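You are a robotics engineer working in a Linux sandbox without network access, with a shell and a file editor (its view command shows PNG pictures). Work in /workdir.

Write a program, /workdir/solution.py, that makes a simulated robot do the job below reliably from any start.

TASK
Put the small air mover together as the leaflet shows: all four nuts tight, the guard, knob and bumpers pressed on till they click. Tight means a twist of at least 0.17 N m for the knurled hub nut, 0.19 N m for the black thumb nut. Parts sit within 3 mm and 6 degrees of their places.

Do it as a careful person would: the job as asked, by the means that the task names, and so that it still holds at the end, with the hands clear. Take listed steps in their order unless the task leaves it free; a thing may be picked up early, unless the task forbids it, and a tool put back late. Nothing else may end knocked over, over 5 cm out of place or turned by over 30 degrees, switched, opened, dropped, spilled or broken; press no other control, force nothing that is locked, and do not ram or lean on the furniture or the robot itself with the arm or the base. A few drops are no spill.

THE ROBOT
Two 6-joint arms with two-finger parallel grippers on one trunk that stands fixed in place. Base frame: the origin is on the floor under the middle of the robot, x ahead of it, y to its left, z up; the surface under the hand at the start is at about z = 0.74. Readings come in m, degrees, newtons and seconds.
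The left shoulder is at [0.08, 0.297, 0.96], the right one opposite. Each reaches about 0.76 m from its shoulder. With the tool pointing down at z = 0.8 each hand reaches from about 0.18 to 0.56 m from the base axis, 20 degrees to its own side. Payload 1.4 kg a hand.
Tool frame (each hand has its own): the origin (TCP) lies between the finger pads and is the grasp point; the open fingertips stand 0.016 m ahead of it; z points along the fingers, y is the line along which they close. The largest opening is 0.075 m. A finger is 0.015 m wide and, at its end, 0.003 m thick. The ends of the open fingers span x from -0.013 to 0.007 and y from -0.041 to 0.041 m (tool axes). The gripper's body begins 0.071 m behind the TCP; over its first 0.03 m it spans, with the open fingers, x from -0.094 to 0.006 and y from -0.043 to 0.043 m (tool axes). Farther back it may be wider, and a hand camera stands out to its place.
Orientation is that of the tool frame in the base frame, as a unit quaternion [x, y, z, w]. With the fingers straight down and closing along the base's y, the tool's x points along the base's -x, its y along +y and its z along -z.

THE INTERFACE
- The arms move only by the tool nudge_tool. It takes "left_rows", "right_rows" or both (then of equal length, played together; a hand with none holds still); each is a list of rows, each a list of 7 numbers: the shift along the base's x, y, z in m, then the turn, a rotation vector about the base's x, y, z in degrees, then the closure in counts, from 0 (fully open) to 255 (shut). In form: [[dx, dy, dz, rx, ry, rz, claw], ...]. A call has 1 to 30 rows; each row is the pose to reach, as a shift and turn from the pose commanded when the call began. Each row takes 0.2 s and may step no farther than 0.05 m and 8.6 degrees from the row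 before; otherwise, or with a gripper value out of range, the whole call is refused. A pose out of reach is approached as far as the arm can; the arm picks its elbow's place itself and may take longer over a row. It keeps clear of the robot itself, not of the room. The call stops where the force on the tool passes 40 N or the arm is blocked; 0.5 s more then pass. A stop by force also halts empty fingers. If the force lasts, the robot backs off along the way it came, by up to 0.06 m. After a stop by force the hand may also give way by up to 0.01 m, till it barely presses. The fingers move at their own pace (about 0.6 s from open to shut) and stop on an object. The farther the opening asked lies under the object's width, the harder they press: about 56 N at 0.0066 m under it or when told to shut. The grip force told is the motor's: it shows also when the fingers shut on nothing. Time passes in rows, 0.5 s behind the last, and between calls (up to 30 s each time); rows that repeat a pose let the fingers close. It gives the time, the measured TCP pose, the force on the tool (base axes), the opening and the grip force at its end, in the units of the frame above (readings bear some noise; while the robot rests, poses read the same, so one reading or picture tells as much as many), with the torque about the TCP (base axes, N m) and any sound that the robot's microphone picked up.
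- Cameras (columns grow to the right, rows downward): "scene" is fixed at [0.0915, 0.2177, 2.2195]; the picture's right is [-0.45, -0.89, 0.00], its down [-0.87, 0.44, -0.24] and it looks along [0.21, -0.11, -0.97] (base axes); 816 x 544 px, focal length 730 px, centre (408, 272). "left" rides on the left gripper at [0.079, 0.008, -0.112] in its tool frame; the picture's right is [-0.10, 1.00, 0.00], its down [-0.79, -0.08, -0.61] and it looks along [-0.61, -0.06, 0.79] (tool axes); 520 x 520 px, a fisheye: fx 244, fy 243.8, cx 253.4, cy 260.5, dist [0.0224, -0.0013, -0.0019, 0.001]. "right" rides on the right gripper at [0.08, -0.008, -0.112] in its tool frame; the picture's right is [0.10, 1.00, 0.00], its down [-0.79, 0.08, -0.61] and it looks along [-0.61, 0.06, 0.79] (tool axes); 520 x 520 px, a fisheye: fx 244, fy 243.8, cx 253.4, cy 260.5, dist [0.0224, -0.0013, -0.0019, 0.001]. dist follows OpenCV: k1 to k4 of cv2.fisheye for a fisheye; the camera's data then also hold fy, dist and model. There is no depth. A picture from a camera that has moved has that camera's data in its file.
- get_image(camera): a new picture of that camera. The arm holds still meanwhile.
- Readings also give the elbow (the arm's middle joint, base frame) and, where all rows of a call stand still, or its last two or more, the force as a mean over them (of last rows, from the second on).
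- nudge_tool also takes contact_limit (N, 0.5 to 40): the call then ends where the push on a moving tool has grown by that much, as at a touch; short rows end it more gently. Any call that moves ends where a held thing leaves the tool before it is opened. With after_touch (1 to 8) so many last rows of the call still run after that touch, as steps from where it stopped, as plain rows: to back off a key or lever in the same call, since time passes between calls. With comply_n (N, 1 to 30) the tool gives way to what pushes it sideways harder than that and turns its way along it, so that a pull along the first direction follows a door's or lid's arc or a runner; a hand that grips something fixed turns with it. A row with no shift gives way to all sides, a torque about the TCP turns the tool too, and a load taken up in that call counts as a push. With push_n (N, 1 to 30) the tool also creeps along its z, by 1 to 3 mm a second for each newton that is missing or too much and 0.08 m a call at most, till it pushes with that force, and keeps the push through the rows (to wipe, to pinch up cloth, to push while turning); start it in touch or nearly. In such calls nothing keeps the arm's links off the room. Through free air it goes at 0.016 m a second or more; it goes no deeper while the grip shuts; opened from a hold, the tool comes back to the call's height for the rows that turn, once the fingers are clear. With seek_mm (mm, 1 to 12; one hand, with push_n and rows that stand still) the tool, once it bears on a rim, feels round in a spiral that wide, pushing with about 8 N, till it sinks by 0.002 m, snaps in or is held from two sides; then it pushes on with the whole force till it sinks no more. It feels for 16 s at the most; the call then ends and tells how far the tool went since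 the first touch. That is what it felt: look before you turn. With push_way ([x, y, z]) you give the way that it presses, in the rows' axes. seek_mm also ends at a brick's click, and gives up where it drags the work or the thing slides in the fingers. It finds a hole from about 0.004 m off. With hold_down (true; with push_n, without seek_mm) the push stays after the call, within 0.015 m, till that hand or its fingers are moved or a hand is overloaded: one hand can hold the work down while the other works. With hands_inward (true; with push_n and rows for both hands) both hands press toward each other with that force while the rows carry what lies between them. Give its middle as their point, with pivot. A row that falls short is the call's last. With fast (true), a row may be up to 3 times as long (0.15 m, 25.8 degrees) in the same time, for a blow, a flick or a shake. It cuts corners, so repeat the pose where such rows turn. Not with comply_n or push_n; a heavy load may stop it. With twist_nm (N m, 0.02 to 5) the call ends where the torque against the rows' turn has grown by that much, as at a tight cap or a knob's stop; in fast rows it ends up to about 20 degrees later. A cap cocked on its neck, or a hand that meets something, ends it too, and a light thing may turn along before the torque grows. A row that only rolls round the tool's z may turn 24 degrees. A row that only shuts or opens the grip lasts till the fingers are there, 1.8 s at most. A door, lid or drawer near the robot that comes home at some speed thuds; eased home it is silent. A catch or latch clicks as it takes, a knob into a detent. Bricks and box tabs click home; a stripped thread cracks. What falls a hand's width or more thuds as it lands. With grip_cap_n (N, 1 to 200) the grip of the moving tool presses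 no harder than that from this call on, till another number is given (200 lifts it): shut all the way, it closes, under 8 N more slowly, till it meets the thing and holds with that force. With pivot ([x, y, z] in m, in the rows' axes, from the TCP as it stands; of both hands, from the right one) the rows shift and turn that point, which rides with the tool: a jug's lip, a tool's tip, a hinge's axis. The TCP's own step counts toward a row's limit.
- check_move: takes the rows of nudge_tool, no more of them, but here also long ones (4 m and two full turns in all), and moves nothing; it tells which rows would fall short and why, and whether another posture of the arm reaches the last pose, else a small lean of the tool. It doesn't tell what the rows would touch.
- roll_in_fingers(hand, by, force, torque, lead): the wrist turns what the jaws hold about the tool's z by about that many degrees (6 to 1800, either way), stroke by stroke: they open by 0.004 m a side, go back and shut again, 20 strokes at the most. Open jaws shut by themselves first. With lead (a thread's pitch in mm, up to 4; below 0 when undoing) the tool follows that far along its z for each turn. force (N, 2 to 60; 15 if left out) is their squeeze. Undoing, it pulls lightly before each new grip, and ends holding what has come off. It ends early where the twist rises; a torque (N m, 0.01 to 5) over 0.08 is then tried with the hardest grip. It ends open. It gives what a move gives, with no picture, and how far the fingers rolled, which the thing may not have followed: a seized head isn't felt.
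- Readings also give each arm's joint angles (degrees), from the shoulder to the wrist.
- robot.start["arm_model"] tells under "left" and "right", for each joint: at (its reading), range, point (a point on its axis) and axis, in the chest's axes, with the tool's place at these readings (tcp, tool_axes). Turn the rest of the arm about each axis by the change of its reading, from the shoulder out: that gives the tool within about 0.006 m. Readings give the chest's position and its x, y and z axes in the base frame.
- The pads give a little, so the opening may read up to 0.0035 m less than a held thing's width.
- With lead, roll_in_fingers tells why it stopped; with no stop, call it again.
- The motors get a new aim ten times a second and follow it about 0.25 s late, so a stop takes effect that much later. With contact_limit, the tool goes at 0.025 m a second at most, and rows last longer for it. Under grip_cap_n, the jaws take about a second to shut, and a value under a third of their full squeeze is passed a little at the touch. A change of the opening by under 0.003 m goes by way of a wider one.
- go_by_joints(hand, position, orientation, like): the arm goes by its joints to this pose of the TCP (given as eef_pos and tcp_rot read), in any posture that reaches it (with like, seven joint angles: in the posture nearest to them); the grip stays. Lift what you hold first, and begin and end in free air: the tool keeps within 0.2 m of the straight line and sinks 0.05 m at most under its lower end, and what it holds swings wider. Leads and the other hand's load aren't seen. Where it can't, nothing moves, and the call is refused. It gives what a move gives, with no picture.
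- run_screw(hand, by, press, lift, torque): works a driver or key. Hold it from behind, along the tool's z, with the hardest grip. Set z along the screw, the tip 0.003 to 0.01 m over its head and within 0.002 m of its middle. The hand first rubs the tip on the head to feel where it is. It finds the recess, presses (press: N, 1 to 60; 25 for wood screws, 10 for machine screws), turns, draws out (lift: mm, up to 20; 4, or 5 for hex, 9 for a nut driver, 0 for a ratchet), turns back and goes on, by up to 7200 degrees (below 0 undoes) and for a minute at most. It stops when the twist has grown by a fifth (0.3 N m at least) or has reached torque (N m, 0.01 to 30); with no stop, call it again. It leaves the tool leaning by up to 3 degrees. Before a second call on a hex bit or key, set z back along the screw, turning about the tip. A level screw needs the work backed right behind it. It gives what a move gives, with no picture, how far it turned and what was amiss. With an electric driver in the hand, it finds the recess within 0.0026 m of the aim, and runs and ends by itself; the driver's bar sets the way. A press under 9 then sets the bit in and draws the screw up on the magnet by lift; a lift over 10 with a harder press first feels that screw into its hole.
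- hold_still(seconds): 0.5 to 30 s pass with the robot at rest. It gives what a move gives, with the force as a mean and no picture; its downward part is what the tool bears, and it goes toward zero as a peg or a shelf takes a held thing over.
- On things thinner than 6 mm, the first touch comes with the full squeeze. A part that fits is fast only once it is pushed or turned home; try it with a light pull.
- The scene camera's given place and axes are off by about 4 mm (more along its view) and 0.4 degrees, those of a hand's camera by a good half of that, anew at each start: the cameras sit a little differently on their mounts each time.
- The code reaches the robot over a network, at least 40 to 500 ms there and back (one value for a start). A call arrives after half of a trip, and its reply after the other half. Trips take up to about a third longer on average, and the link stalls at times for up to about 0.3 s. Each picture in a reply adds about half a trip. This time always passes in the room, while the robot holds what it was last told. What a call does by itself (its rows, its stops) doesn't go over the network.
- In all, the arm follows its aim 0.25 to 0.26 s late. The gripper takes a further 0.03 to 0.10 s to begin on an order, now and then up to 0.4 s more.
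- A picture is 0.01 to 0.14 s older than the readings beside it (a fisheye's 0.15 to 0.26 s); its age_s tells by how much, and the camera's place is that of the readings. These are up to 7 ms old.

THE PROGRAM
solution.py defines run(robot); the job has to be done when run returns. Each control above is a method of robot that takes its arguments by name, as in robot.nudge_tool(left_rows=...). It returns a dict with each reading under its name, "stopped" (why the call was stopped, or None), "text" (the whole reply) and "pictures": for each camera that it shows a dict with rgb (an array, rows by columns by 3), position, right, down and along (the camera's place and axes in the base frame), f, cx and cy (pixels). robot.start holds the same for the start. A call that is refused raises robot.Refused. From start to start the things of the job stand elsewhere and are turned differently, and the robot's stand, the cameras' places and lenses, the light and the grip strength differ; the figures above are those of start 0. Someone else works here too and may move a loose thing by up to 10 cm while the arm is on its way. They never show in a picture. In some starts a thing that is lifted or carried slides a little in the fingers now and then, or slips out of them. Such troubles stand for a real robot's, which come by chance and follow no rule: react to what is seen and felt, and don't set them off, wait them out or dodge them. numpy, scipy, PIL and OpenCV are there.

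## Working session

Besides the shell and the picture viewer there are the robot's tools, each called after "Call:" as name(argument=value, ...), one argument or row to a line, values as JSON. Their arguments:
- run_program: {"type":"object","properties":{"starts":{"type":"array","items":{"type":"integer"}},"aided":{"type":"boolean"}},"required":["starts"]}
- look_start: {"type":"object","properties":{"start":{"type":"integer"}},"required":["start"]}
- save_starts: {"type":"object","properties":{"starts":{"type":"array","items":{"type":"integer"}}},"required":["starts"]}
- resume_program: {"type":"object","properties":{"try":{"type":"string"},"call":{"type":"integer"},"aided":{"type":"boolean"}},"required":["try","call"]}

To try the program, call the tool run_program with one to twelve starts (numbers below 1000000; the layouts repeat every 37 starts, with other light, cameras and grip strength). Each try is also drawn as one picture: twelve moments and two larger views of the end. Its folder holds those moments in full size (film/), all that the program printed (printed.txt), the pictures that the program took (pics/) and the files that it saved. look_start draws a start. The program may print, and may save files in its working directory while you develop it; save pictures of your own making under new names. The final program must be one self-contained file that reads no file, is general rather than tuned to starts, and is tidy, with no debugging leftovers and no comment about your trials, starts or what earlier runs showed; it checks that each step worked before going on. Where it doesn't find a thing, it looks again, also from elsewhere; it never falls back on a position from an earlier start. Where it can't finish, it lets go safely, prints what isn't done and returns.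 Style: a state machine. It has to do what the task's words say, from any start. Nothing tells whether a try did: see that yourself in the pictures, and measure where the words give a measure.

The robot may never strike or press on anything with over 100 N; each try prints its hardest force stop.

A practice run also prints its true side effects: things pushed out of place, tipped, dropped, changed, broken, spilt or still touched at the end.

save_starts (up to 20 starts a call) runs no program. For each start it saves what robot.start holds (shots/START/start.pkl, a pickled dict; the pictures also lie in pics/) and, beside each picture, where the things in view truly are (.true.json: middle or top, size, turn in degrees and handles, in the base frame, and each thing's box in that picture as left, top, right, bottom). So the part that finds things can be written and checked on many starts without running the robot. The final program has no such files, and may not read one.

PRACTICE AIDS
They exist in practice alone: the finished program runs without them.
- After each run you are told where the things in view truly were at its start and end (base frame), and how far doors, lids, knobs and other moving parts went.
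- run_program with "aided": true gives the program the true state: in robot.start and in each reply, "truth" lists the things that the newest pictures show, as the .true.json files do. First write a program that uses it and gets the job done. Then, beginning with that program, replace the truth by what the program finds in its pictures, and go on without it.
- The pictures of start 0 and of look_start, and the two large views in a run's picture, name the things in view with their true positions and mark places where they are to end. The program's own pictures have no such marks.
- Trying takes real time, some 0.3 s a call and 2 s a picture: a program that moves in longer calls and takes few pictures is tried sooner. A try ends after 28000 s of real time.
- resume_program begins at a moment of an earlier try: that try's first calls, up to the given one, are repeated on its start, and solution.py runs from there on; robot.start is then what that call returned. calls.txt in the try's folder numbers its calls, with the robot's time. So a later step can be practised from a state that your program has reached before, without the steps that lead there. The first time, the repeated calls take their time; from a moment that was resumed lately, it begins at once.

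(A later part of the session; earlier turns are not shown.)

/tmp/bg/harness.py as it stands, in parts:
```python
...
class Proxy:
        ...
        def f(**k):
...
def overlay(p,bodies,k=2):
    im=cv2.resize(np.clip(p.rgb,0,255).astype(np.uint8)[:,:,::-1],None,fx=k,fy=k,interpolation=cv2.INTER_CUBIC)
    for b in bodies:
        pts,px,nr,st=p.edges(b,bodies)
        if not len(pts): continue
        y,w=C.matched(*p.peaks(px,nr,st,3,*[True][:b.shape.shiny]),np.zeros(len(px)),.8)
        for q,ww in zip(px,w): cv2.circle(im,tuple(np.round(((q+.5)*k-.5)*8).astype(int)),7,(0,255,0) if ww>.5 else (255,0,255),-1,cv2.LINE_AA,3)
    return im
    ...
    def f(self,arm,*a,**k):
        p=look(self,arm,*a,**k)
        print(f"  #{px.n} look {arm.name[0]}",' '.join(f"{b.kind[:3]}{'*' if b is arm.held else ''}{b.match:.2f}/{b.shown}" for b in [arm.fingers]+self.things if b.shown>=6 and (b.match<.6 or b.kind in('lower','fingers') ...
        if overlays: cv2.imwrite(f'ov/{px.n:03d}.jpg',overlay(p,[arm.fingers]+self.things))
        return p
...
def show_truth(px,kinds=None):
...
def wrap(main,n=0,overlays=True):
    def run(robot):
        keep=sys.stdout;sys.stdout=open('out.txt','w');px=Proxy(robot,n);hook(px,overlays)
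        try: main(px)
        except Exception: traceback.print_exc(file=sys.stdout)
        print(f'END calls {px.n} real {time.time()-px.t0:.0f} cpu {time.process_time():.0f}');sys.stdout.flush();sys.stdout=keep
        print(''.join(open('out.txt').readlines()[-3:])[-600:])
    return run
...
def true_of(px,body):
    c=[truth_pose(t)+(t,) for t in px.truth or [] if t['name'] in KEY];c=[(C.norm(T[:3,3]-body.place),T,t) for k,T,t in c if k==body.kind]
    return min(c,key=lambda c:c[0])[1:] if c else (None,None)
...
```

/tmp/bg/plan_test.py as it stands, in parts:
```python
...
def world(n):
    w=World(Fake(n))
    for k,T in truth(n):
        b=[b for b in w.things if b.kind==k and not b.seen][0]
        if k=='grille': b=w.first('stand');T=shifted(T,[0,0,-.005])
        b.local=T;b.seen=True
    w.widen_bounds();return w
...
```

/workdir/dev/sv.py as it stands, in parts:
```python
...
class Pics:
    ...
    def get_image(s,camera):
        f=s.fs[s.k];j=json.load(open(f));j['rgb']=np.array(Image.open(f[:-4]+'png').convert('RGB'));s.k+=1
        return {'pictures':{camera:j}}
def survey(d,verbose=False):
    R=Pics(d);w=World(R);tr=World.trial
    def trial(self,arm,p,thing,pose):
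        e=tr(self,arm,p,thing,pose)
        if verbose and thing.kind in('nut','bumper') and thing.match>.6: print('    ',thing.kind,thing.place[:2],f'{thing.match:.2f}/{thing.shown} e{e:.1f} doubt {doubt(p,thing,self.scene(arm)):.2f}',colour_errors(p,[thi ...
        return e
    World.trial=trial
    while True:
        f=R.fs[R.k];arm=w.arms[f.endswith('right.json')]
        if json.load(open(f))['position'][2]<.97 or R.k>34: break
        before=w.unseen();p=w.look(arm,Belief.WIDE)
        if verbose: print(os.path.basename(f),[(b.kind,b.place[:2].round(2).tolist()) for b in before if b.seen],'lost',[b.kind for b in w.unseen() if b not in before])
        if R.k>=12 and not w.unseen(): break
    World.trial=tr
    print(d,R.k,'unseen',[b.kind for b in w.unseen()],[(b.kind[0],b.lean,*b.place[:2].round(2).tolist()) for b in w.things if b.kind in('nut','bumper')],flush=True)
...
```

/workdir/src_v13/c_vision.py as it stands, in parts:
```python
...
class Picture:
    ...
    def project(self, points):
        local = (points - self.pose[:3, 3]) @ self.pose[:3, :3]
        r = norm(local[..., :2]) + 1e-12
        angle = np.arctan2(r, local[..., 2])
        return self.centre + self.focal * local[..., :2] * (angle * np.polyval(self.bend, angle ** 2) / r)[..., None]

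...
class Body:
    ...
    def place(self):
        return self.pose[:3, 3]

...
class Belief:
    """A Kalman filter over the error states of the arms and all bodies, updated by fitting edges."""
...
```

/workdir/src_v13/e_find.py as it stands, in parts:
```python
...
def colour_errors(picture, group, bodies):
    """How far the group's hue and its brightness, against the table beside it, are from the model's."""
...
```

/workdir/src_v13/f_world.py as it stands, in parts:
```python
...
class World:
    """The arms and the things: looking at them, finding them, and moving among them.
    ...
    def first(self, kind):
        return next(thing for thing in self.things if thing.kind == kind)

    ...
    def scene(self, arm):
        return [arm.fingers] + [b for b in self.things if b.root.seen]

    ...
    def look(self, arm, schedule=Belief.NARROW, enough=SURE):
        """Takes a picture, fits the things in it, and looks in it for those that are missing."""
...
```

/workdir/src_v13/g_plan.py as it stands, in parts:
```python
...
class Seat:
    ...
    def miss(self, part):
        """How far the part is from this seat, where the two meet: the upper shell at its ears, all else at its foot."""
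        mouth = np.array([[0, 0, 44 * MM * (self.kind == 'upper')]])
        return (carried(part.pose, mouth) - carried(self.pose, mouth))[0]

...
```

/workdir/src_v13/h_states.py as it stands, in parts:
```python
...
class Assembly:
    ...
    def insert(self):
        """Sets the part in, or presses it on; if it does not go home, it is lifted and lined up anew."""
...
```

```bash
cd /workdir/dev && export OMP_NUM_THREADS=1 OPENBLAS_NUM_THREADS=1 && cat > ../solution.py <<'E'
import sys;sys.path.insert(0,'/workdir/dev')
from harness import *
class D(Dev):
    def descend(s,aside=0.0):
        super().descend(aside)
        if s.seat.fastening=='screw':
            px=s.robot;r=px.get_image(camera=s.arm.name)
            T,t=true_of(px,s.arm.held);I,i=true_of(px,s.world.first('impeller'))
            print('@ DESC aside',aside,'read z',s.arm.read[2,3]*1e3,'miss',s.leg.seat.miss(s.arm.held)*1e3,'TRUE',T is not None and I is not None and ((T[:3,3]-I[:3,3])*1e3,t['tilt'],i['tilt'],i['foot_top_z']))
    def step(s,state):
        n=super().step(state)
        if s.seat.kind=='hub nut' and (s.troubles[s.seat]>=2 or s.seat.part): return None
        return n
def main(px):
    A=D(px);A.run();show_truth(px)
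run=wrap(main,0,True)
E
cat > g1.py <<'E'
from sv import *
out=[]
for d in sys.argv[1:]:
    R=Pics(d);R.fs=[f for f in R.fs if f.endswith('right.json')];w=World(R);tr=World.trial;res=[]
    def trial(self,arm,p,thing,pose):
        if thing.kind!='guard': return tr(self,arm,p,thing,pose)
        e=tr(self,arm,p,thing,pose)
        if thing.match>.45 and thing.shown:
            res.append(f'{thing.place[:2]}{thing.match:.2f}/{thing.shown}{colour_errors(p,[thing],self.scene(arm))}')
            if thing.match>.52 and len(out)<16:
                im=overlay(p,[arm.fingers,thing],3);c=(p.project(thing.place[None])[0]*3).astype(int)
                o=cv2.getRectSubPix(im,(400,400),(float(c[0]),float(c[1])));cv2.putText(o,f'{d} {thing.match:.2f}',(5,15),0,.5,(255,255,0));out.append(o)
        thing.match=0
        return 0
    World.trial=trial
    for k in range(6): w.look(w.arms[1],Belief.WIDE)
    World.trial=tr
    print(d,' '.join(res),flush=True)
    oo=out+[out[0]*0]*(-len(out)%4);cv2.imwrite('g1.png',np.vstack([np.hstack(oo[k:k+4]) for k in range(0,len(oo),4)]))
E
nohup python g1.py 034_start213 034_start202 034_start200 034_start201 034_start203 034_start204 034_start206 034_start210 034_start212 034_start214 034_start215 034_start223 > g1.txt 2>&1 &
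```

```text
(no output)
```

Call:
run_program(
  starts=[202],
  aided=true,
)

```text
start 202: the program ran to its end; ended at 48 s after 26 calls; force stops 0; side effects: none; picture: runs/035_start202/film.png
truly, at the start (base frame, m): lower fan shell middle [0.521, 0.031, 0.792], turned -89.0 degrees; rubber motor mount middle [0.43, 0.527, 0.747], turned 3.0 degrees; rubber motor mount middle [0.396, 0.396, 0.747], turned -25.0 degrees; rubber motor mount middle [0.441, 0.566, 0.747], turned -91.0 degrees; fan motor middle [0.412, -0.251, 0.771], turned -135.0 degrees; white impeller middle [0.646, -0.206, 0.754], turned 121.0 degrees; green capacitor middle [0.525, -0.304, 0.763], turned 81.0 degrees; snout grille middle [0.635, -0.335, 0.784], turned -90.0 degrees; upper fan shell middle [0.631, 0.355, 0.771], turned 83.0 degrees; knurled hub nut middle [0.357, -0.042, 0.747], turned 167.0 degrees; inlet guard middle [0.503, -0.399, 0.753], turned -177.0 degrees; yellow speed knob middle [0.482, 0.33, 0.749], turned -67.0 degrees; black thumb nut middle [0.617, 0.194, 0.748], turned 89.0 degrees; black thumb nut middle [0.477, 0.382, 0.748], turned 106.0 degrees; black thumb nut middle [0.333, 0.344, 0.748], turned 33.0 degrees; rubber bumper middle [0.481, 0.188, 0.749], turned 9.0 degrees
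truly, at the end (base frame, m): lower fan shell middle [0.521, 0.031, 0.792], turned -89.0 degrees; rubber motor mount middle [0.43, 0.527, 0.747], turned 3.0 degrees; rubber motor mount middle [0.396, 0.396, 0.747], turned -25.0 degrees; rubber motor mount middle [0.441, 0.566, 0.747], turned -91.0 degrees; fan motor middle [0.412, -0.251, 0.771], turned -135.0 degrees; white impeller middle [0.646, -0.206, 0.754], turned 121.0 degrees; green capacitor middle [0.525, -0.304, 0.763], turned 81.0 degrees; snout grille middle [0.635, -0.335, 0.784], turned -90.0 degrees; upper fan shell middle [0.631, 0.355, 0.771], turned 83.0 degrees; knurled hub nut middle [0.357, -0.042, 0.747], turned 167.0 degrees; inlet guard middle [0.503, -0.399, 0.753], turned -177.0 degrees; yellow speed knob middle [0.482, 0.33, 0.749], turned -67.0 degrees; black thumb nut middle [0.617, 0.194, 0.748], turned 89.0 degrees; black thumb nut middle [0.477, 0.382, 0.748], turned 106.0 degrees; black thumb nut middle [0.333, 0.344, 0.748], turned 33.0 degrees; rubber bumper middle [0.481, 0.188, 0.749], turned 9.0 degrees
                                                 ~~~~~~~~~~^^^^^
_pickle.PicklingError: Can't pickle <class '<run_path>.D'>: import of module '<run_path>' failed
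END calls 26 real 65 cpu 9
```

```bash
cd /workdir/dev; cat g1.txt | cut -c1-330; grep "^@\|TRUTH" ../runs/035_start202/out.txt | cut -c1-190 | tail -60
```

```text
034_start213 [ 0.36 -0.45]0.59/136[0.01 0.37] [ 0.36 -0.45]0.67/102[0.02 0.25]
034_start202 [ 0.5 -0.4]0.81/101[0.02 0.2 ] [ 0.5 -0.4]0.77/141[0.01 0.24] [ 0.5 -0.4]0.78/143[0.01 0.14] [ 0.26 -0.36]0.50/68[0.31 0.01]
034_start200 [ 0.69 -0.04]0.46/92[0.01 0.5 ] [ 0.44 -0.46]0.65/60[0.01 0.11] [ 0.44 -0.46]0.68/139[0.02 0.28] [ 0.44 -0.46]0.69/133[0.   0.17]
034_start201 [ 0.47 -0.43]0.84/57[0.   0.11] [ 0.47 -0.43]0.70/142[0.02 0.26] [ 0.47 -0.43]0.78/138[0.01 0.07]
034_start203 [0.3  0.15]0.46/132[0.04 0.44] [ 0.48 -0.56]0.78/121[0.01 0.09] [ 0.48 -0.56]0.79/145[0.01 0.02] [ 0.48 -0.56]0.79/141[0.01 0.02]
034_start204 [0.32 0.19]0.49/105[0.04 0.37] [ 0.51 -0.35]0.75/111[0.01 0.16] [ 0.51 -0.35]0.79/133[0.01 0.06] [ 0.51 -0.35]0.75/144[0.01 0.05]
034_start206 [0.27 0.23]0.46/146[0.05 0.48] [ 0.6  -0.55]0.78/141[0.01 0.03] [ 0.59 -0.55]0.78/144[0.01 0.09] [ 0.6  -0.55]0.76/97[0.02 0.  ] [ 0.26 -0.35]0.46/63[0.3  0.01]
034_start210 [ 0.55 -0.79]0.48/145[0.26 0.37] [ 0.3  -0.55]0.77/106[0.01 0.12]
034_start212 [0.21 0.14]0.47/143[0.05 0.64] [ 0.21 -0.19]0.47/78[0.03 0.35] [ 0.46 -0.54]0.78/145[0.01 0.02] [ 0.46 -0.54]0.78/139[0.01 0.03]
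034_start214 [0.21 0.19]0.46/139[0.04 0.74] [ 0.44 -0.38]0.82/49[0.01 0.03] [ 0.44 -0.38]0.77/132[0.01 0.13] [ 0.44 -0.38]0.78/138[0.   0.08] [ 0.47 -0.65]0.49/130[0.19 0.02]
034_start215 [0.72 0.03]0.46/106[0.04 0.76] [ 0.51 -0.38]0.54/92[0.02 0.18] [ 0.51 -0.39]0.70/134[0.02 0.22] [0.26 0.06]0.49/104[0.06 0.19] [ 0.51 -0.39]0.74/143[0.02 0.16]
034_start223 [ 0.16 -0.05]0.48/106[0.01 0.13] [ 0.56 -0.75]0.48/144[0.23 0.23] [ 0.39 -0.54]0.75/126[0.01 0.2 ] [ 0.39 -0.54]0.81/126[0.02 0.04]
@ 0-26 t0+48 cpu8 mount SURVEY unseen [] bounds [ 0.32 -0.46  0.73  0.57]
```

View /workdir/dev/g1.png

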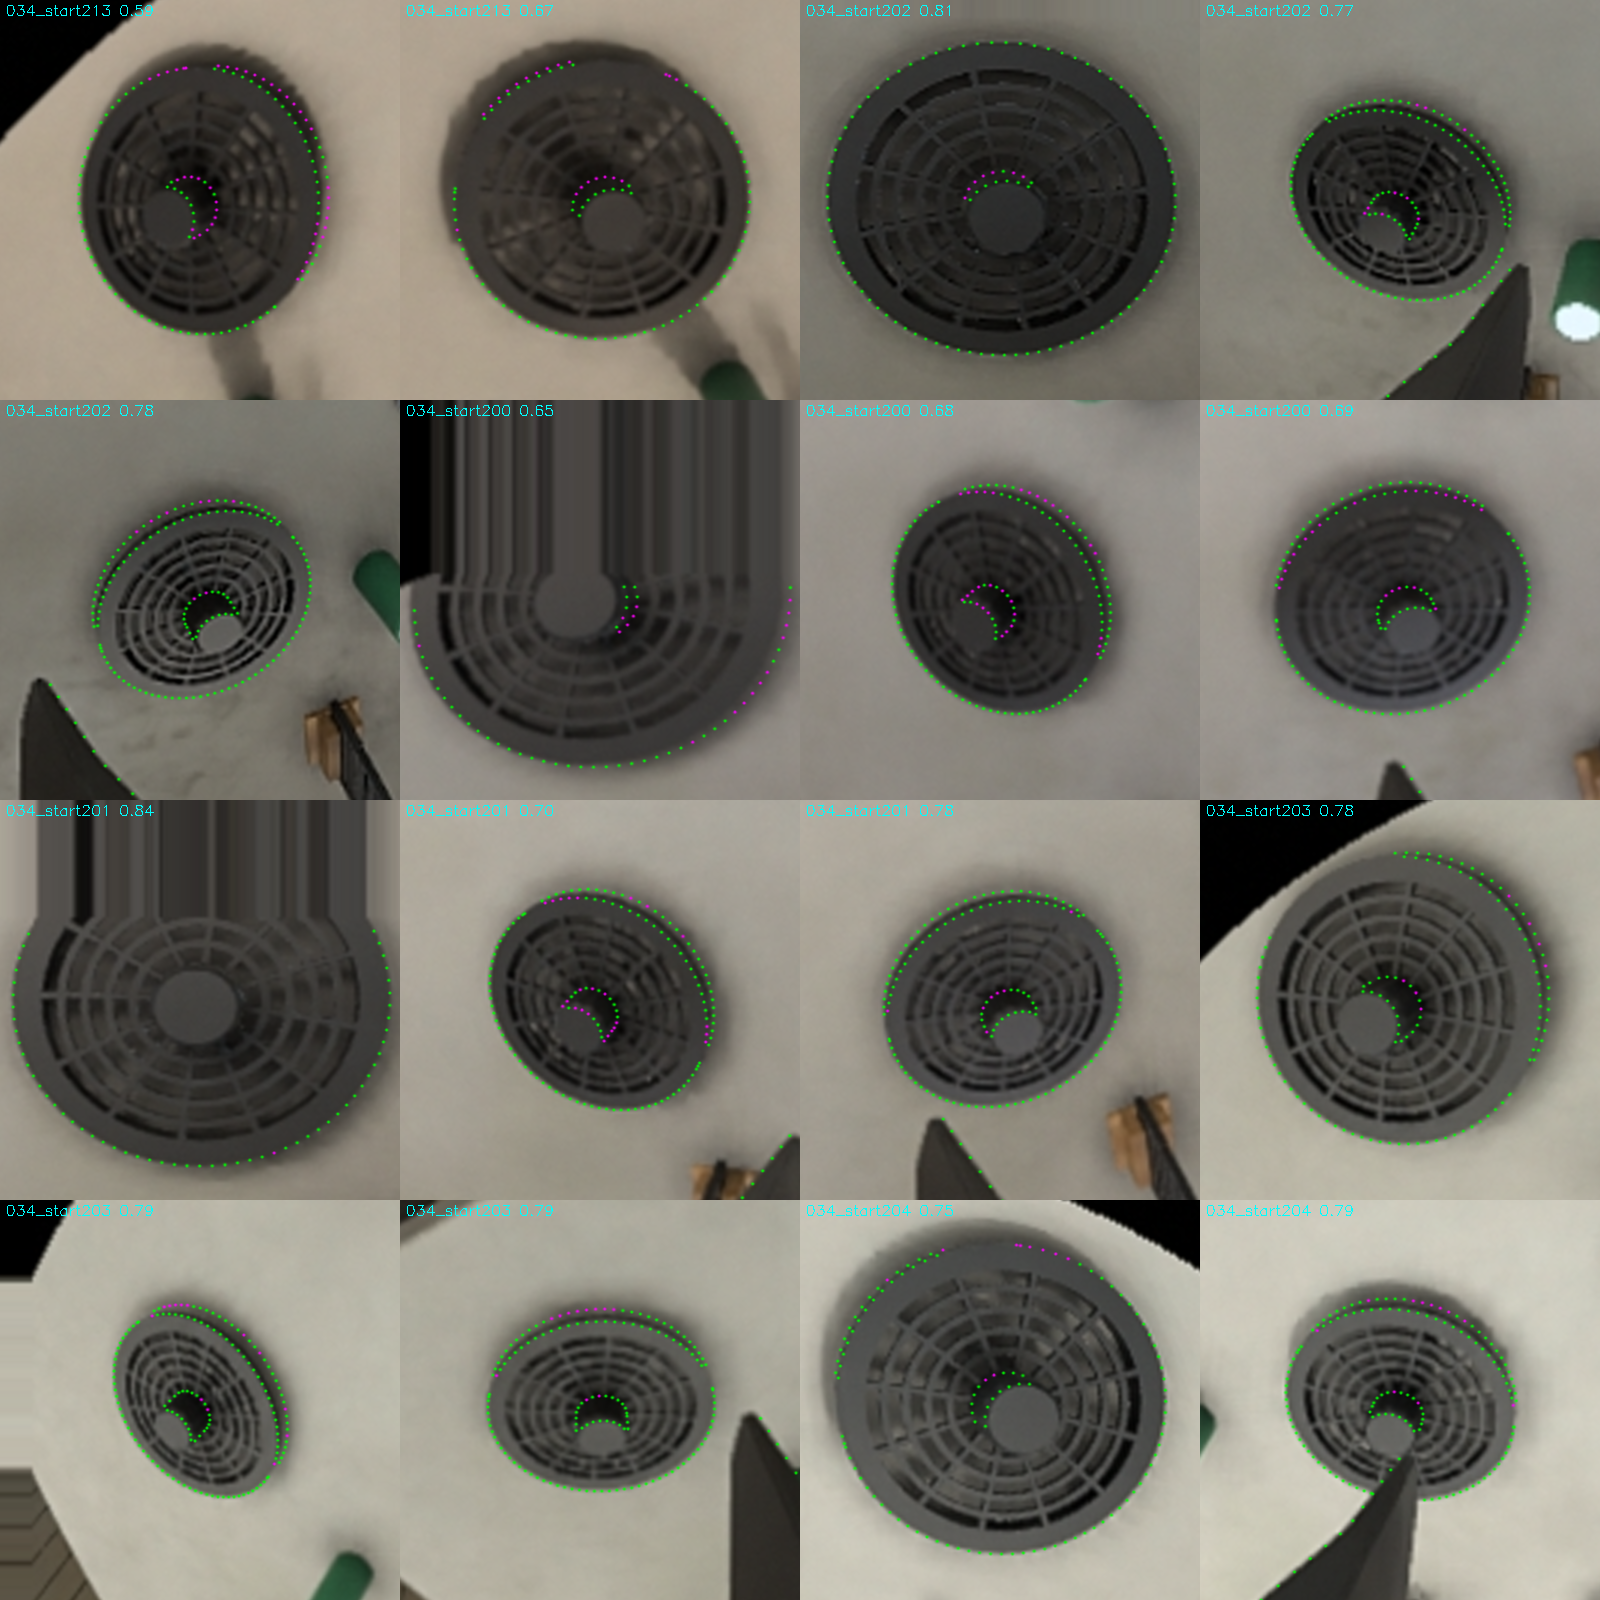

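```bash
cd /workdir/dev && export OMP_NUM_THREADS=1 OPENBLAS_NUM_THREADS=1 && sed -n '2,13p' ../solution.py > dnut.py && cat > ../solution.py <<'E'
import sys;sys.path.insert(0,'/workdir/dev')
from dnut import *
def main(px):
    A=D(px);A.run();show_truth(px)
run=wrap(main,0,True)
E
tail -4 dnut.py; python -c "import dnut"; cat ../src/d_arm.py; sed -n 1,100p ../src/g_plan.py
```

```text
    def step(s,state):
        n=super().step(state)
        if s.seat.kind=='hub nut' and (s.troubles[s.seat]>=2 or s.seat.part): return None
        return n
# ---------------------------------------------------------------- the arms

class Trouble(Exception):
    """A step did not work out; the message says how."""


class Arm:
    """One arm: its readings, the correction from them to the true pose, and its moves.

    Error states: six joint offsets, three sags, a shift of the whole arm, and a drift that changes as it moves.
    """

    DRIFT = spread(0.9, 0.22)
    LAG = np.array([0.0, 0.25, 0.08, 0.48, 0.42, 0.5]) * DEG
    OPENING = 0.075

    def __init__(self, robot, belief, name):
        self.robot, self.belief, self.name = robot, belief, name
        self.side = 1 if name == 'left' else -1
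        self.root = ROOTS[name]
        self.parent, self.slot, self.held, self.reply = None, None, None, robot.start
        self.errors = np.zeros(18)
        self.read = self.aim = self.told_pose()
        self.lead = np.zeros(6)
        self.pose, self.claw, self.clicks, self.grey = self.read, 0, 0, np.full(3, 150.0)
        mixing = np.eye(18)
        mixing[9:12, :6] = -self.jacobian()[:3]
        sizes = np.r_[np.array([0.6, 0.9, 0.9, 3, 2, 1.5, 0.7, 0.7, 0.7]) * DEG, [6 * MM] * 3]
        belief.add(self, mixing @ np.diag(np.r_[sizes ** 2, np.diag(self.DRIFT)]) @ mixing.T)
        self.mount = inverse(self.read) @ Picture(robot.start['pictures'][name]).told
        self.camera = belief.add(Body('camera', None, self, self.mount), spread(2.2, 0.3))
        self.fingers = belief.add(Body('fingers', None, self, np.eye(4)), spread(0.1, 0.05))

    def told(self, key):
        return np.array(self.reply[f'{self.name}_{key}'])

    def told_pose(self):
        return frame(Rotation.from_quat(self.told('tcp_rot')).as_matrix(), self.told('eef_pos'))

    @property
    def gap(self):
        return float(self.told('finger_gap'))

    @property
    def aimed_gap(self):
        return self.OPENING * (1 - self.claw / 255)

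    @property
    def gripping(self):
        """Whether something keeps the jaws from shutting as far as they were told to."""
        return self.gap > self.aimed_gap + 0.002

    @staticmethod
    def sag(q):
        """How the three sags enter the joints."""
        M = np.zeros(q.shape + (3,))
        total = np.cumsum(q[..., 1:4], -1)
        M[..., 1, 0], M[..., 2, 1], M[..., 3, 2] = np.moveaxis(np.sin(total), -1, 0)
        return M

    def offsets(self, q):
        return self.errors[:6] + self.sag(q) @ self.errors[6:9]

    def true_at(self, q):
        T = tool_at(self.root, q + self.offsets(q))
        return frame(turn(self.errors[15:]) @ T[..., :3, :3], T[..., :3, 3] + self.errors[9:12] + self.errors[12:15])

    def joints(self, pose):
        """The joint readings at which the tool truly has this pose."""
        T = frame(turn(-self.errors[15:]) @ pose[..., :3, :3], pose[..., :3, 3] - self.errors[9:12] - self.errors[12:15])
        q = joints_for(self.root, T)
        return q - self.offsets(q - self.offsets(q))

    def reading_for(self, pose):
        return tool_at(self.root, self.joints(pose))

    def jacobian(self):
        q = joints_for(self.root, self.read)
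        q = q + self.offsets(q)
        return difference(tool_at(self.root, q + 1e-5 * np.eye(6)), tool_at(self.root, q)).T / 1e-5

    def sensitivity(self):
        J = self.jacobian()
        return np.hstack([J, J @ self.sag(joints_for(self.root, self.read)), np.eye(6, 3), np.eye(6)])

    def correct(self, step):
        self.errors = self.errors + step
        self.pose = self.true_at(joints_for(self.root, self.read))

    def update(self, read):
        """Takes a new reading; the farther the arm went, the less is known of its drift."""
        step = difference(read, self.read)
        kept = np.exp(-(norm(step[:3]) + 0.15 * norm(step[3:])) / 0.12)
        drift = slice(self.slot.start + 12, self.slot.stop)
        self.belief.P[drift] *= kept
        self.belief.P[:, drift] *= kept
        self.belief.P[drift, drift] += (1 - kept ** 2) * self.DRIFT
        self.read = read
        self.correct(np.r_[np.zeros(12), (kept - 1) * self.errors[12:]])

    def call(self, control, **arguments):
        self.reply = getattr(self.robot, control)(**arguments)
        self.update(self.told_pose())
        self.clicks += 'snap' in self.reply['text'] or 'click' in self.reply['text']
        return self.reply

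    def picture(self):
        picture = Picture(self.robot.get_image(camera=self.name)['pictures'][self.name])
        self.update(picture.told @ inverse(self.mount))
        self.fingers.shape = gripper_shape(self.gap)
        picture.pose = self.camera.pose
        return picture

    def play(self, aims, rest=0, **options):
        """Runs through these readings, one a row. Returns why it was stopped or fell short, if it did.

        Each joint is commanded ahead by as much as its friction holds it back.
        """
        aims = list(aims) + [aims[-1]] * rest
        for first in range(0, len(aims), 30):
            part = aims[first:first + 30]
            q, leads = joints_for(self.root, np.array([self.aim] + part)), [self.lead]
            for step in np.diff(q, axis=0):
                leads.append(np.clip(leads[-1] + 4 * step, -self.LAG, self.LAG))
            commands = tool_at(self.root, q + leads)
            rows = np.c_[difference(commands[1:], commands[0]) / np.repeat([1, DEG], 3), np.full(len(part), self.claw)]
            reply = self.call('nudge_tool', **{f'{self.name}_rows': rows.tolist()}, **options)
            if reply['stopped'] or 'out of reach' in reply['text']:
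                self.aim, self.lead = self.read, np.zeros(6)
                return reply['stopped'] or 'out of reach'
            self.aim, self.lead = part[-1], leads[-1]
        return None

    def rebase(self, share=1.0):
        """In free air: takes the reading for what the command stands for, so that the next move makes up the rest."""
        self.aim = nudged(self.aim, share * difference(self.read, self.aim))

    def ease(self):
        """In touch: takes the push off the hand."""
        self.play(self.paced([self.read], 0.01))

    def paced(self, aims, speed):
        """Rows along these readings, at most so many metres a row, eased at both ends."""
        aims = [self.aim] + list(aims)
        steps = np.array([difference(b, a) for a, b in zip(aims, aims[1:])])
        rows = np.maximum(norm(steps[:, :3]) / speed, norm(steps[:, 3:]) / min(6.5 * DEG, 4 * speed)) + 1e-6
        ends = np.r_[0, np.cumsum(rows)]
        count = int(np.ceil(ends[-1]))
        pace = np.ones(1) if ends[-1] < 0.5 else np.r_[0.5, np.ones(count - 1), 0.5]
        marks = np.interp(np.cumsum(pace) / pace.sum() * ends[-1], ends, np.arange(len(aims)))
        index = np.minimum(marks.astype(int), len(steps) - 1)
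        return [nudged(aims[k], steps[k] * (mark - k)) for k, mark in zip(index, marks)]

    def move(self, *poses, speed=0.03, rest=0, **options):
        """Goes through these true poses in straight lines."""
        return self.play(self.paced([self.reading_for(p) for p in poses], speed), rest, **options)

    def shift(self, offset, speed=0.02, rest=0, **options):
        return self.play(self.paced([shifted(self.aim, offset)], speed), rest, **options)

    def steer(self, *poses, speed=0.008):
        """A move from free air that is to end exactly."""
        self.rebase()
        return self.move(*poses, speed=speed, rest=1)

    def open_to(self, gap):
        self.claw = int(np.clip(round(255 * (1 - gap / self.OPENING)), 0, 255))

    def grip(self, gap, **options):
        self.open_to(gap)
        self.play([self.aim], **options)

    def post(self, swing, reach, height, tilt, heading):
        """A pose over the table; a hand that holds something keeps its tilt."""
        x, y = self.root[:2] + polar(reach, swing * self.side)
        tilt = np.arccos(min(-self.pose[2, 2], 1)) if self.held else tilt * DEG
        return frame(pointing((swing + heading) * self.side * DEG, tilt), [x, y, height])

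    def outline(self):
        """Points on the hand and on what it holds, in the tool's frame."""
        if self.held is None:
            return np.r_[gripper_points(self.gap), gripper_points(self.aimed_gap)]
        own = self.held.shape.points
        return np.r_[gripper_points(self.gap), carried(self.held.local, own[::1 + len(own) // 300])]


# ---------------------------------------------------------------- seats and holds

# The leaflet's steps: the part, what it goes on, where, the heights (mm) at which it rests and at which it
# first meets its seat, and how it is fastened.
LEAFLET = [
    ('mount', 'lower', PINS, 7, 31.2, None),
    ('motor', 'lower', [O], 21, 31.2, None),
    ('impeller', 'motor', [O], 28, 62.7, None),
    ('hub nut', 'motor', [O], 58, 62.7, 'screw'),
    ('knob', 'lower', [KNOB_SHAFT], 34, 44, 'press'),
    ('capacitor', 'lower', [SOCKET], 16, 32, None),
    ('grille', 'lower', [SLOT], 7, 43, None),
    ('upper', 'lower', [O], 44, 60, None),
    ('nut', 'lower', POSTS, 98, 103.6, 'screw'),
    ('bumper', 'upper', PEGS, 47, 55.3, 'press'),
    ('guard', 'upper', [O], 55, 61, 'press'),
]
# How far each nut runs down its thread, and the thread's pitch.
THREADS = {'hub nut': (7 * MM, 1.05 * MM), 'nut': (6 * MM, 1.0 * MM)}
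LIFT, HOVER = 0.025, 0.006


@dataclass(eq=False)
class Seat:
    """A place for a part on another part or, without a base, on the table; the part may be set down with a cant."""
    kind: str
    base: Body
    local: np.ndarray
    depth: float = 0.0
    fastening: str = None
    cant: np.ndarray = field(default_factory=lambda: np.eye(4))
    part: Body = None
    attempts: int = 0
    turned: float = 0.0
    done: bool = False

    @property
    def gates(self):
        """The heights over its rest at which the part has to be in line; the upper shell passes the grille first."""
        return (42 * MM, self.depth) if self.kind == 'upper' and self.base else (self.depth,)

    @property
    def approach(self):
        """The height over its rest to which the part is carried."""
        return self.depth + max(LIFT, 0.35 * SHAPES[self.kind].radius)

    @property
    def pose(self):
        return (self.local if self.base is None else self.base.pose @ self.local) @ self.cant

    def miss(self, part):
        """How far the part is from this seat, where the two meet: the upper shell at its ears, all else at its foot."""
        mouth = np.array([[0, 0, 44 * MM * (self.kind == 'upper')]])
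        return (carried(part.pose, mouth) - carried(self.pose, mouth))[0]

    def skew(self, part):
        """How far the part leans, and how far it is turned, against this seat."""
        yaw = wrapped(yaw_of(part.pose) - yaw_of(self.pose), PERIOD[self.kind]) if self.kind in PERIOD else 0.0
        return norm(part.pose[:3, 2] - self.pose[:3, 2]), yaw


@dataclass(frozen=True)
class Grip:
    """How a part is held (mm, degrees): how low the fingertips go, how wide it is there, how much wider the jaws
    open, how far from the centre they sit, the lines they may close along, and the tool's best tilt."""
    tip: float
    width: float
    slack: float = 14
    radius: float = 0
    lines: range = range(0, 360, 10)
    tilt: float = 0
    centre: tuple = O

    @property
    def opening(self):
        return (self.width + self.slack) * MM

    def outline(self):
        """Points on the open hand and, with a margin behind them, on the shut fingers."""
        shut = gripper_points(self.width * MM) - [3 * MM, 0, 0]
        return np.r_[gripper_points(self.opening), shut[(shut[:, 2] < 14 * MM) & (shut[:, 2] > -20 * MM) & (shut[:, 0] < 0)]]


GRIPS = {
    'mount': Grip(3, 20), 'nut': Grip(4, 25), 'hub nut': Grip(3, 24), 'bumper': Grip(6, 20), 'knob': Grip(4, 28),
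    'capacitor': Grip(27, 26), 'motor': Grip(36, 7.5), 'impeller': Grip(8, 25.5), 'guard': Grip(14, 24),
    'grille': Grip(56, 4.5, 16, lines=range(0, 360, 180)),
    'upper': Grip(33, 43, 18, 68.5, range(100, 350, 10), 20),
    'lower': Grip(20, 4, 18, 88, range(100, 350, 10), 20),
}
PEG_GRIPS = [Grip(48.5, 7.5, centre=peg) for peg in PEGS]
PAD = np.array([0, 0, 9 * MM])
TILTS = np.array([0, 10, 20, 30, 38, 45, 51, 55, 59]) * DEG
LINES = np.arange(0, 360, 10)


def hold_pose(grip, tilt, side, line):
    """The tool's pose in the part's frame, with the jaws closing along this line (degrees)."""
    tilt, side, line = np.broadcast_arrays(tilt, side, line)
```

Call:
run_program(
  starts=[202],
  aided=true,
)

```text
start 202: the program ran to its end; ended at 269 s after 198 calls; force stops 0; side effects: none; picture: runs/036_start202/film.png
truly, at the start (base frame, m): lower fan shell middle [0.521, 0.031, 0.792], turned -89.0 degrees; rubber motor mount middle [0.43, 0.527, 0.747], turned 3.0 degrees; rubber motor mount middle [0.396, 0.396, 0.747], turned -25.0 degrees; rubber motor mount middle [0.441, 0.566, 0.747], turned -91.0 degrees; fan motor middle [0.412, -0.251, 0.771], turned -135.0 degrees; white impeller middle [0.646, -0.206, 0.754], turned 121.0 degrees; green capacitor middle [0.525, -0.304, 0.763], turned 81.0 degrees; snout grille middle [0.635, -0.335, 0.784], turned -90.0 degrees; upper fan shell middle [0.631, 0.355, 0.771], turned 83.0 degrees; knurled hub nut middle [0.357, -0.042, 0.747], turned 167.0 degrees; inlet guard middle [0.503, -0.399, 0.753], turned -177.0 degrees; yellow speed knob middle [0.482, 0.33, 0.749], turned -67.0 degrees; black thumb nut middle [0.617, 0.194, 0.748], turned 89.0 degrees; black thumb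 nut middle [0.477, 0.382, 0.748], turned 106.0 degrees; black thumb nut middle [0.333, 0.344, 0.748], turned 33.0 degrees; rubber bumper middle [0.481, 0.188, 0.749], turned 9.0 degrees
truly, at the end (base frame, m): lower fan shell middle [0.434, 0.026, 0.792], turned -73.0 degrees; white impeller middle [0.45, 0.055, 0.803], turned 157.0 degrees; green capacitor middle [0.525, -0.304, 0.763], turned 81.0 degrees; snout grille middle [0.635, -0.335, 0.784], turned -90.0 degrees; upper fan shell middle [0.631, 0.355, 0.771], turned 83.0 degrees; knurled hub nut middle [0.45, 0.055, 0.826], turned -175.0 degrees; inlet guard middle [0.503, -0.399, 0.753], turned -177.0 degrees; yellow speed knob middle [0.482, 0.33, 0.749], turned -67.0 degrees; black thumb nut middle [0.617, 0.194, 0.748], turned 89.0 degrees; black thumb nut middle [0.477, 0.382, 0.748], turned 106.0 degrees; black thumb nut middle [0.333, 0.344, 0.748], turned 33.0 degrees; rubber bumper middle [0.481, 0.188, 0.749], turned 9.0 degrees; rubber bumper middle [0.387, 0.194, 0.749], turned -170.0 degrees; rubber bumper middle [0.433, 0.468, 0.749], turned 91.0 degrees; air mover leaflet middle [0.888, 0.068, 0.873], turned -90.0 degrees
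@ 194-198 t265+4 cpu0 hub nut RELEASE miss [ 1.   -0.18  0.  ] skew [0.63 0.  ] m0.81/36 TRUE [-0.55 -0.52 79.  ] yaw -102 tilt 0
  TRUTH lower [450.66  54.62 740.  ] yaw -73 ; mount [-36.1  -21.02   7.  ] yaw-2 tilt0 ; mount [-0.34 41.24  7.  ] yaw5 tilt0 ; mount [ 36.98 -21.41   7.  ] yaw-101 tilt0 ; motor [ 0.28 -0.67 21.  ] yaw-1 tilt0 ; impeller [-0.55 -0.52 49.  ] yaw-130 tilt0 ; hub nut [-0.55 -0.52 79.  ] yaw-102 tilt0 ; bumper [-118.68   68.01    0.  ] yaw82 tilt0
END calls 198 real 457 cpu 28
```

```bash
cd /workdir/dev; grep "^@\|TRUTH" ../runs/036_start202/out.txt | cut -c1-190 | tail -60
```

```text
@ 36-37 t63+1 cpu0 mount INSERT miss [-0.73  0.08 -2.17] skew [0.58 0.  ] m0.76/29
@ 37-41 t64+3 cpu0 mount RELEASE miss [-0.79 -0.22 -0.01] skew [0. 0.] m0.81/41 TRUE [ 156.21 -156.65    0.  ] yaw -97 tilt 0
@ 41-41 t68+0 cpu0 mount CHOOSE 
@ 41-41 t68+0 cpu0 mount ARRANGE lower l20 cost 1.2 from [0.55 0.05] to [0.45 0.05] dyaw 15
@ 41-44 t68+9 cpu0 mount REACH 
@ 44-48 t77+4 cpu0 mount GRASP gap 4.3
@ 48-54 t82+8 cpu0 mount DRAG off [5.58 0.38] 0 seen True m0.75
@ 54-54 t90+0 cpu0 mount CHOOSE 
@ 54-54 t90+0 cpu0 mount ARRANGE 
@ 54-54 t90+0 cpu0 mount CHOOSE mount l10 cost 3.4 from [0.4  0.39] to seat dyaw -73
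@ 54-56 t90+5 cpu0 mount REACH 
@ 56-61 t95+6 cpu0 mount GRASP gap 18.4
@ 61-62 t100+4 cpu0 mount CARRY 
@ 62-65 t104+2 cpu1 mount ALIGN miss [ 1.03 -0.54 30.05] skew [0.1 0. ] m0.84/26
@ 65-69 t106+5 cpu0 mount INSERT miss [ 0.24  0.42 -1.58] skew [0.26 0.  ] m0.81/21
@ 69-73 t111+4 cpu0 mount RELEASE miss [-0.12  0.3   0.  ] skew [0.03 0.  ] m0.85/43 TRUE [-0.34 41.24  7.  ] yaw 5 tilt 0
@ 73-73 t114+0 cpu0 mount CHOOSE mount l10 cost 3.0 from [0.43 0.52] to seat dyaw -73
@ 73-75 t114+5 cpu0 mount REACH 
@ 75-79 t119+4 cpu0 mount GRASP gap 18.7
@ 79-80 t124+4 cpu0 mount CARRY 
@ 80-83 t128+2 cpu1 mount ALIGN miss [ 0.61  0.37 31.37] skew [0.27 0.  ] m0.85/28
@ 83-87 t130+5 cpu0 mount INSERT miss [ 0.14 -0.33 -1.48] skew [0.23 0.  ] m0.77/24
@ 87-91 t135+4 cpu0 mount RELEASE miss [-0.13 -0.26  0.  ] skew [0.03 0.  ] m0.83/43 TRUE [-36.1  -21.02   7.  ] yaw -2 tilt 0
@ 91-91 t138+0 cpu0 mount CHOOSE mount l20 cost 3.7 from [0.44 0.56] to seat dyaw -73
@ 91-93 t138+5 cpu0 mount REACH 
@ 93-97 t143+5 cpu0 mount GRASP gap 18.8
@ 97-98 t148+5 cpu0 mount CARRY 
@ 98-101 t153+2 cpu1 mount ALIGN miss [ 0.53  0.46 31.29] skew [0.36 0.  ] m0.84/30
@ 101-105 t155+5 cpu0 mount INSERT miss [ 0.08 -0.52 -0.28] skew [0.69 0.  ] m0.73/23
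@ 105-109 t160+4 cpu0 mount RELEASE miss [ 0.   -0.38  0.  ] skew [0.12 0.  ] m0.85/44 TRUE [ 36.98 -21.41   7.  ] yaw -101 tilt 0
@ 109-109 t164+0 cpu0 motor CHOOSE motor r20 cost 1.1 from [ 0.41 -0.25] to seat dyaw -178
@ 109-112 t164+8 cpu0 motor REACH 
@ 112-116 t172+5 cpu0 motor GRASP gap 7.5
@ 116-117 t177+4 cpu0 motor CARRY 
@ 117-128 t181+8 cpu2 motor ALIGN miss [-1.01 -0.78 15.6 ] skew [0.37 0.04] m0.77/327
@ 128-132 t188+3 cpu1 motor INSERT miss [-1.36 -2.16  2.49] skew [ 1.79 -1.45] m0.77/331
@ 132-136 t192+5 cpu0 motor RELEASE miss [-1.06 -1.84  0.  ] skew [ 0.16 -0.96] m0.78/331 TRUE [ 0.28 -0.67 21.  ] yaw -1 tilt 0
@ 136-136 t197+0 cpu0 impeller CHOOSE impeller r30 cost 4.1 from [ 0.65 -0.21] to seat dyaw 166
@ 136-138 t197+4 cpu0 impeller REACH 
@ 138-144 t200+7 cpu0 impeller GRASP gap 23.7
@ 144-145 t208+3 cpu0 impeller CARRY 
@ 145-150 t211+4 cpu1 impeller ALIGN miss [ 0.46  0.2  39.47] skew [0.22 0.  ] m0.80/214
@ 150-154 t215+5 cpu0 impeller INSERT miss [ 1.11  1.64 -1.54] skew [0.15 0.  ] m0.79/201
@ 154-158 t220+4 cpu0 impeller RELEASE miss [1.13 1.87 0.  ] skew [0.22 0.  ] m0.84/213 TRUE [-0.26  0.44 49.  ] yaw -130 tilt 0
@ 158-158 t224+0 cpu0 hub nut CHOOSE hub nut l20 cost 1.8 from [ 0.39 -0.11] to seat dyaw 161
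@ 158-161 t224+11 cpu0 hub nut REACH 
@ 161-166 t235+6 cpu0 hub nut GRASP gap 22.8
@ 166-167 t240+3 cpu0 hub nut CARRY 
@ 167-170 t243+2 cpu1 hub nut ALIGN miss [ 1.09 -0.74 10.09] skew [0.37 0.  ] m0.83/32
@ DESC aside 0.0062 read z 837.0 miss [ 2.42  2.43 -1.02] TRUE (array([ 0.,  0., 32.]), 1, 1, [0.788, 0.819])
@ DESC aside 0.009 read z 839.6 miss [3.86 7.51 1.31] TRUE (array([ 3.,  5., 35.]), 0, 0, [0.789, 0.817])
@ 170-178 t245+8 cpu0 hub nut FEEL miss [3.69 9.25 6.83] skew [0.85 0.  ] m0.83/32
@ 178-183 t253+3 cpu1 hub nut ALIGN miss [ 0.14 -1.03 10.62] skew [0.19 0.  ] m0.82/29
@ DESC aside 0.0 read z 838.9 miss [-0.05 -0.03 -0.57] TRUE (array([-1., -1., 33.]), 1, 0, [0.789, 0.817])
@ 183-187 t256+4 cpu0 hub nut INSERT miss [-1.79  1.01 10.57] skew [0.35 0.  ] m0.82/29 deeper 0.7
@ 187-190 t260+2 cpu1 hub nut ALIGN miss [ 2.42 -2.04 11.82] skew [0.26 0.  ] m0.84/30
@ DESC aside 0.0 read z 836.5 miss [ 0.81 -0.24 -2.18] TRUE (array([ 0.,  0., 30.]), 0, 0, [0.789, 0.817])
@ 190-194 t262+3 cpu0 hub nut INSERT miss [ 1.16 -0.49 -1.97] skew [0.55 0.  ] m0.78/31 deeper 3.1
@ 194-198 t265+4 cpu0 hub nut RELEASE miss [ 1.   -0.18  0.  ] skew [0.63 0.  ] m0.81/36 TRUE [-0.55 -0.52 79.  ] yaw -102 tilt 0
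  TRUTH lower [450.66  54.62 740.  ] yaw -73 ; mount [-36.1  -21.02   7.  ] yaw-2 tilt0 ; mount [-0.34 41.24  7.  ] yaw5 tilt0 ; mount [ 36.98 -21.41   7.  ] yaw-101 tilt0 ; motor [ 0.28 -0.
```

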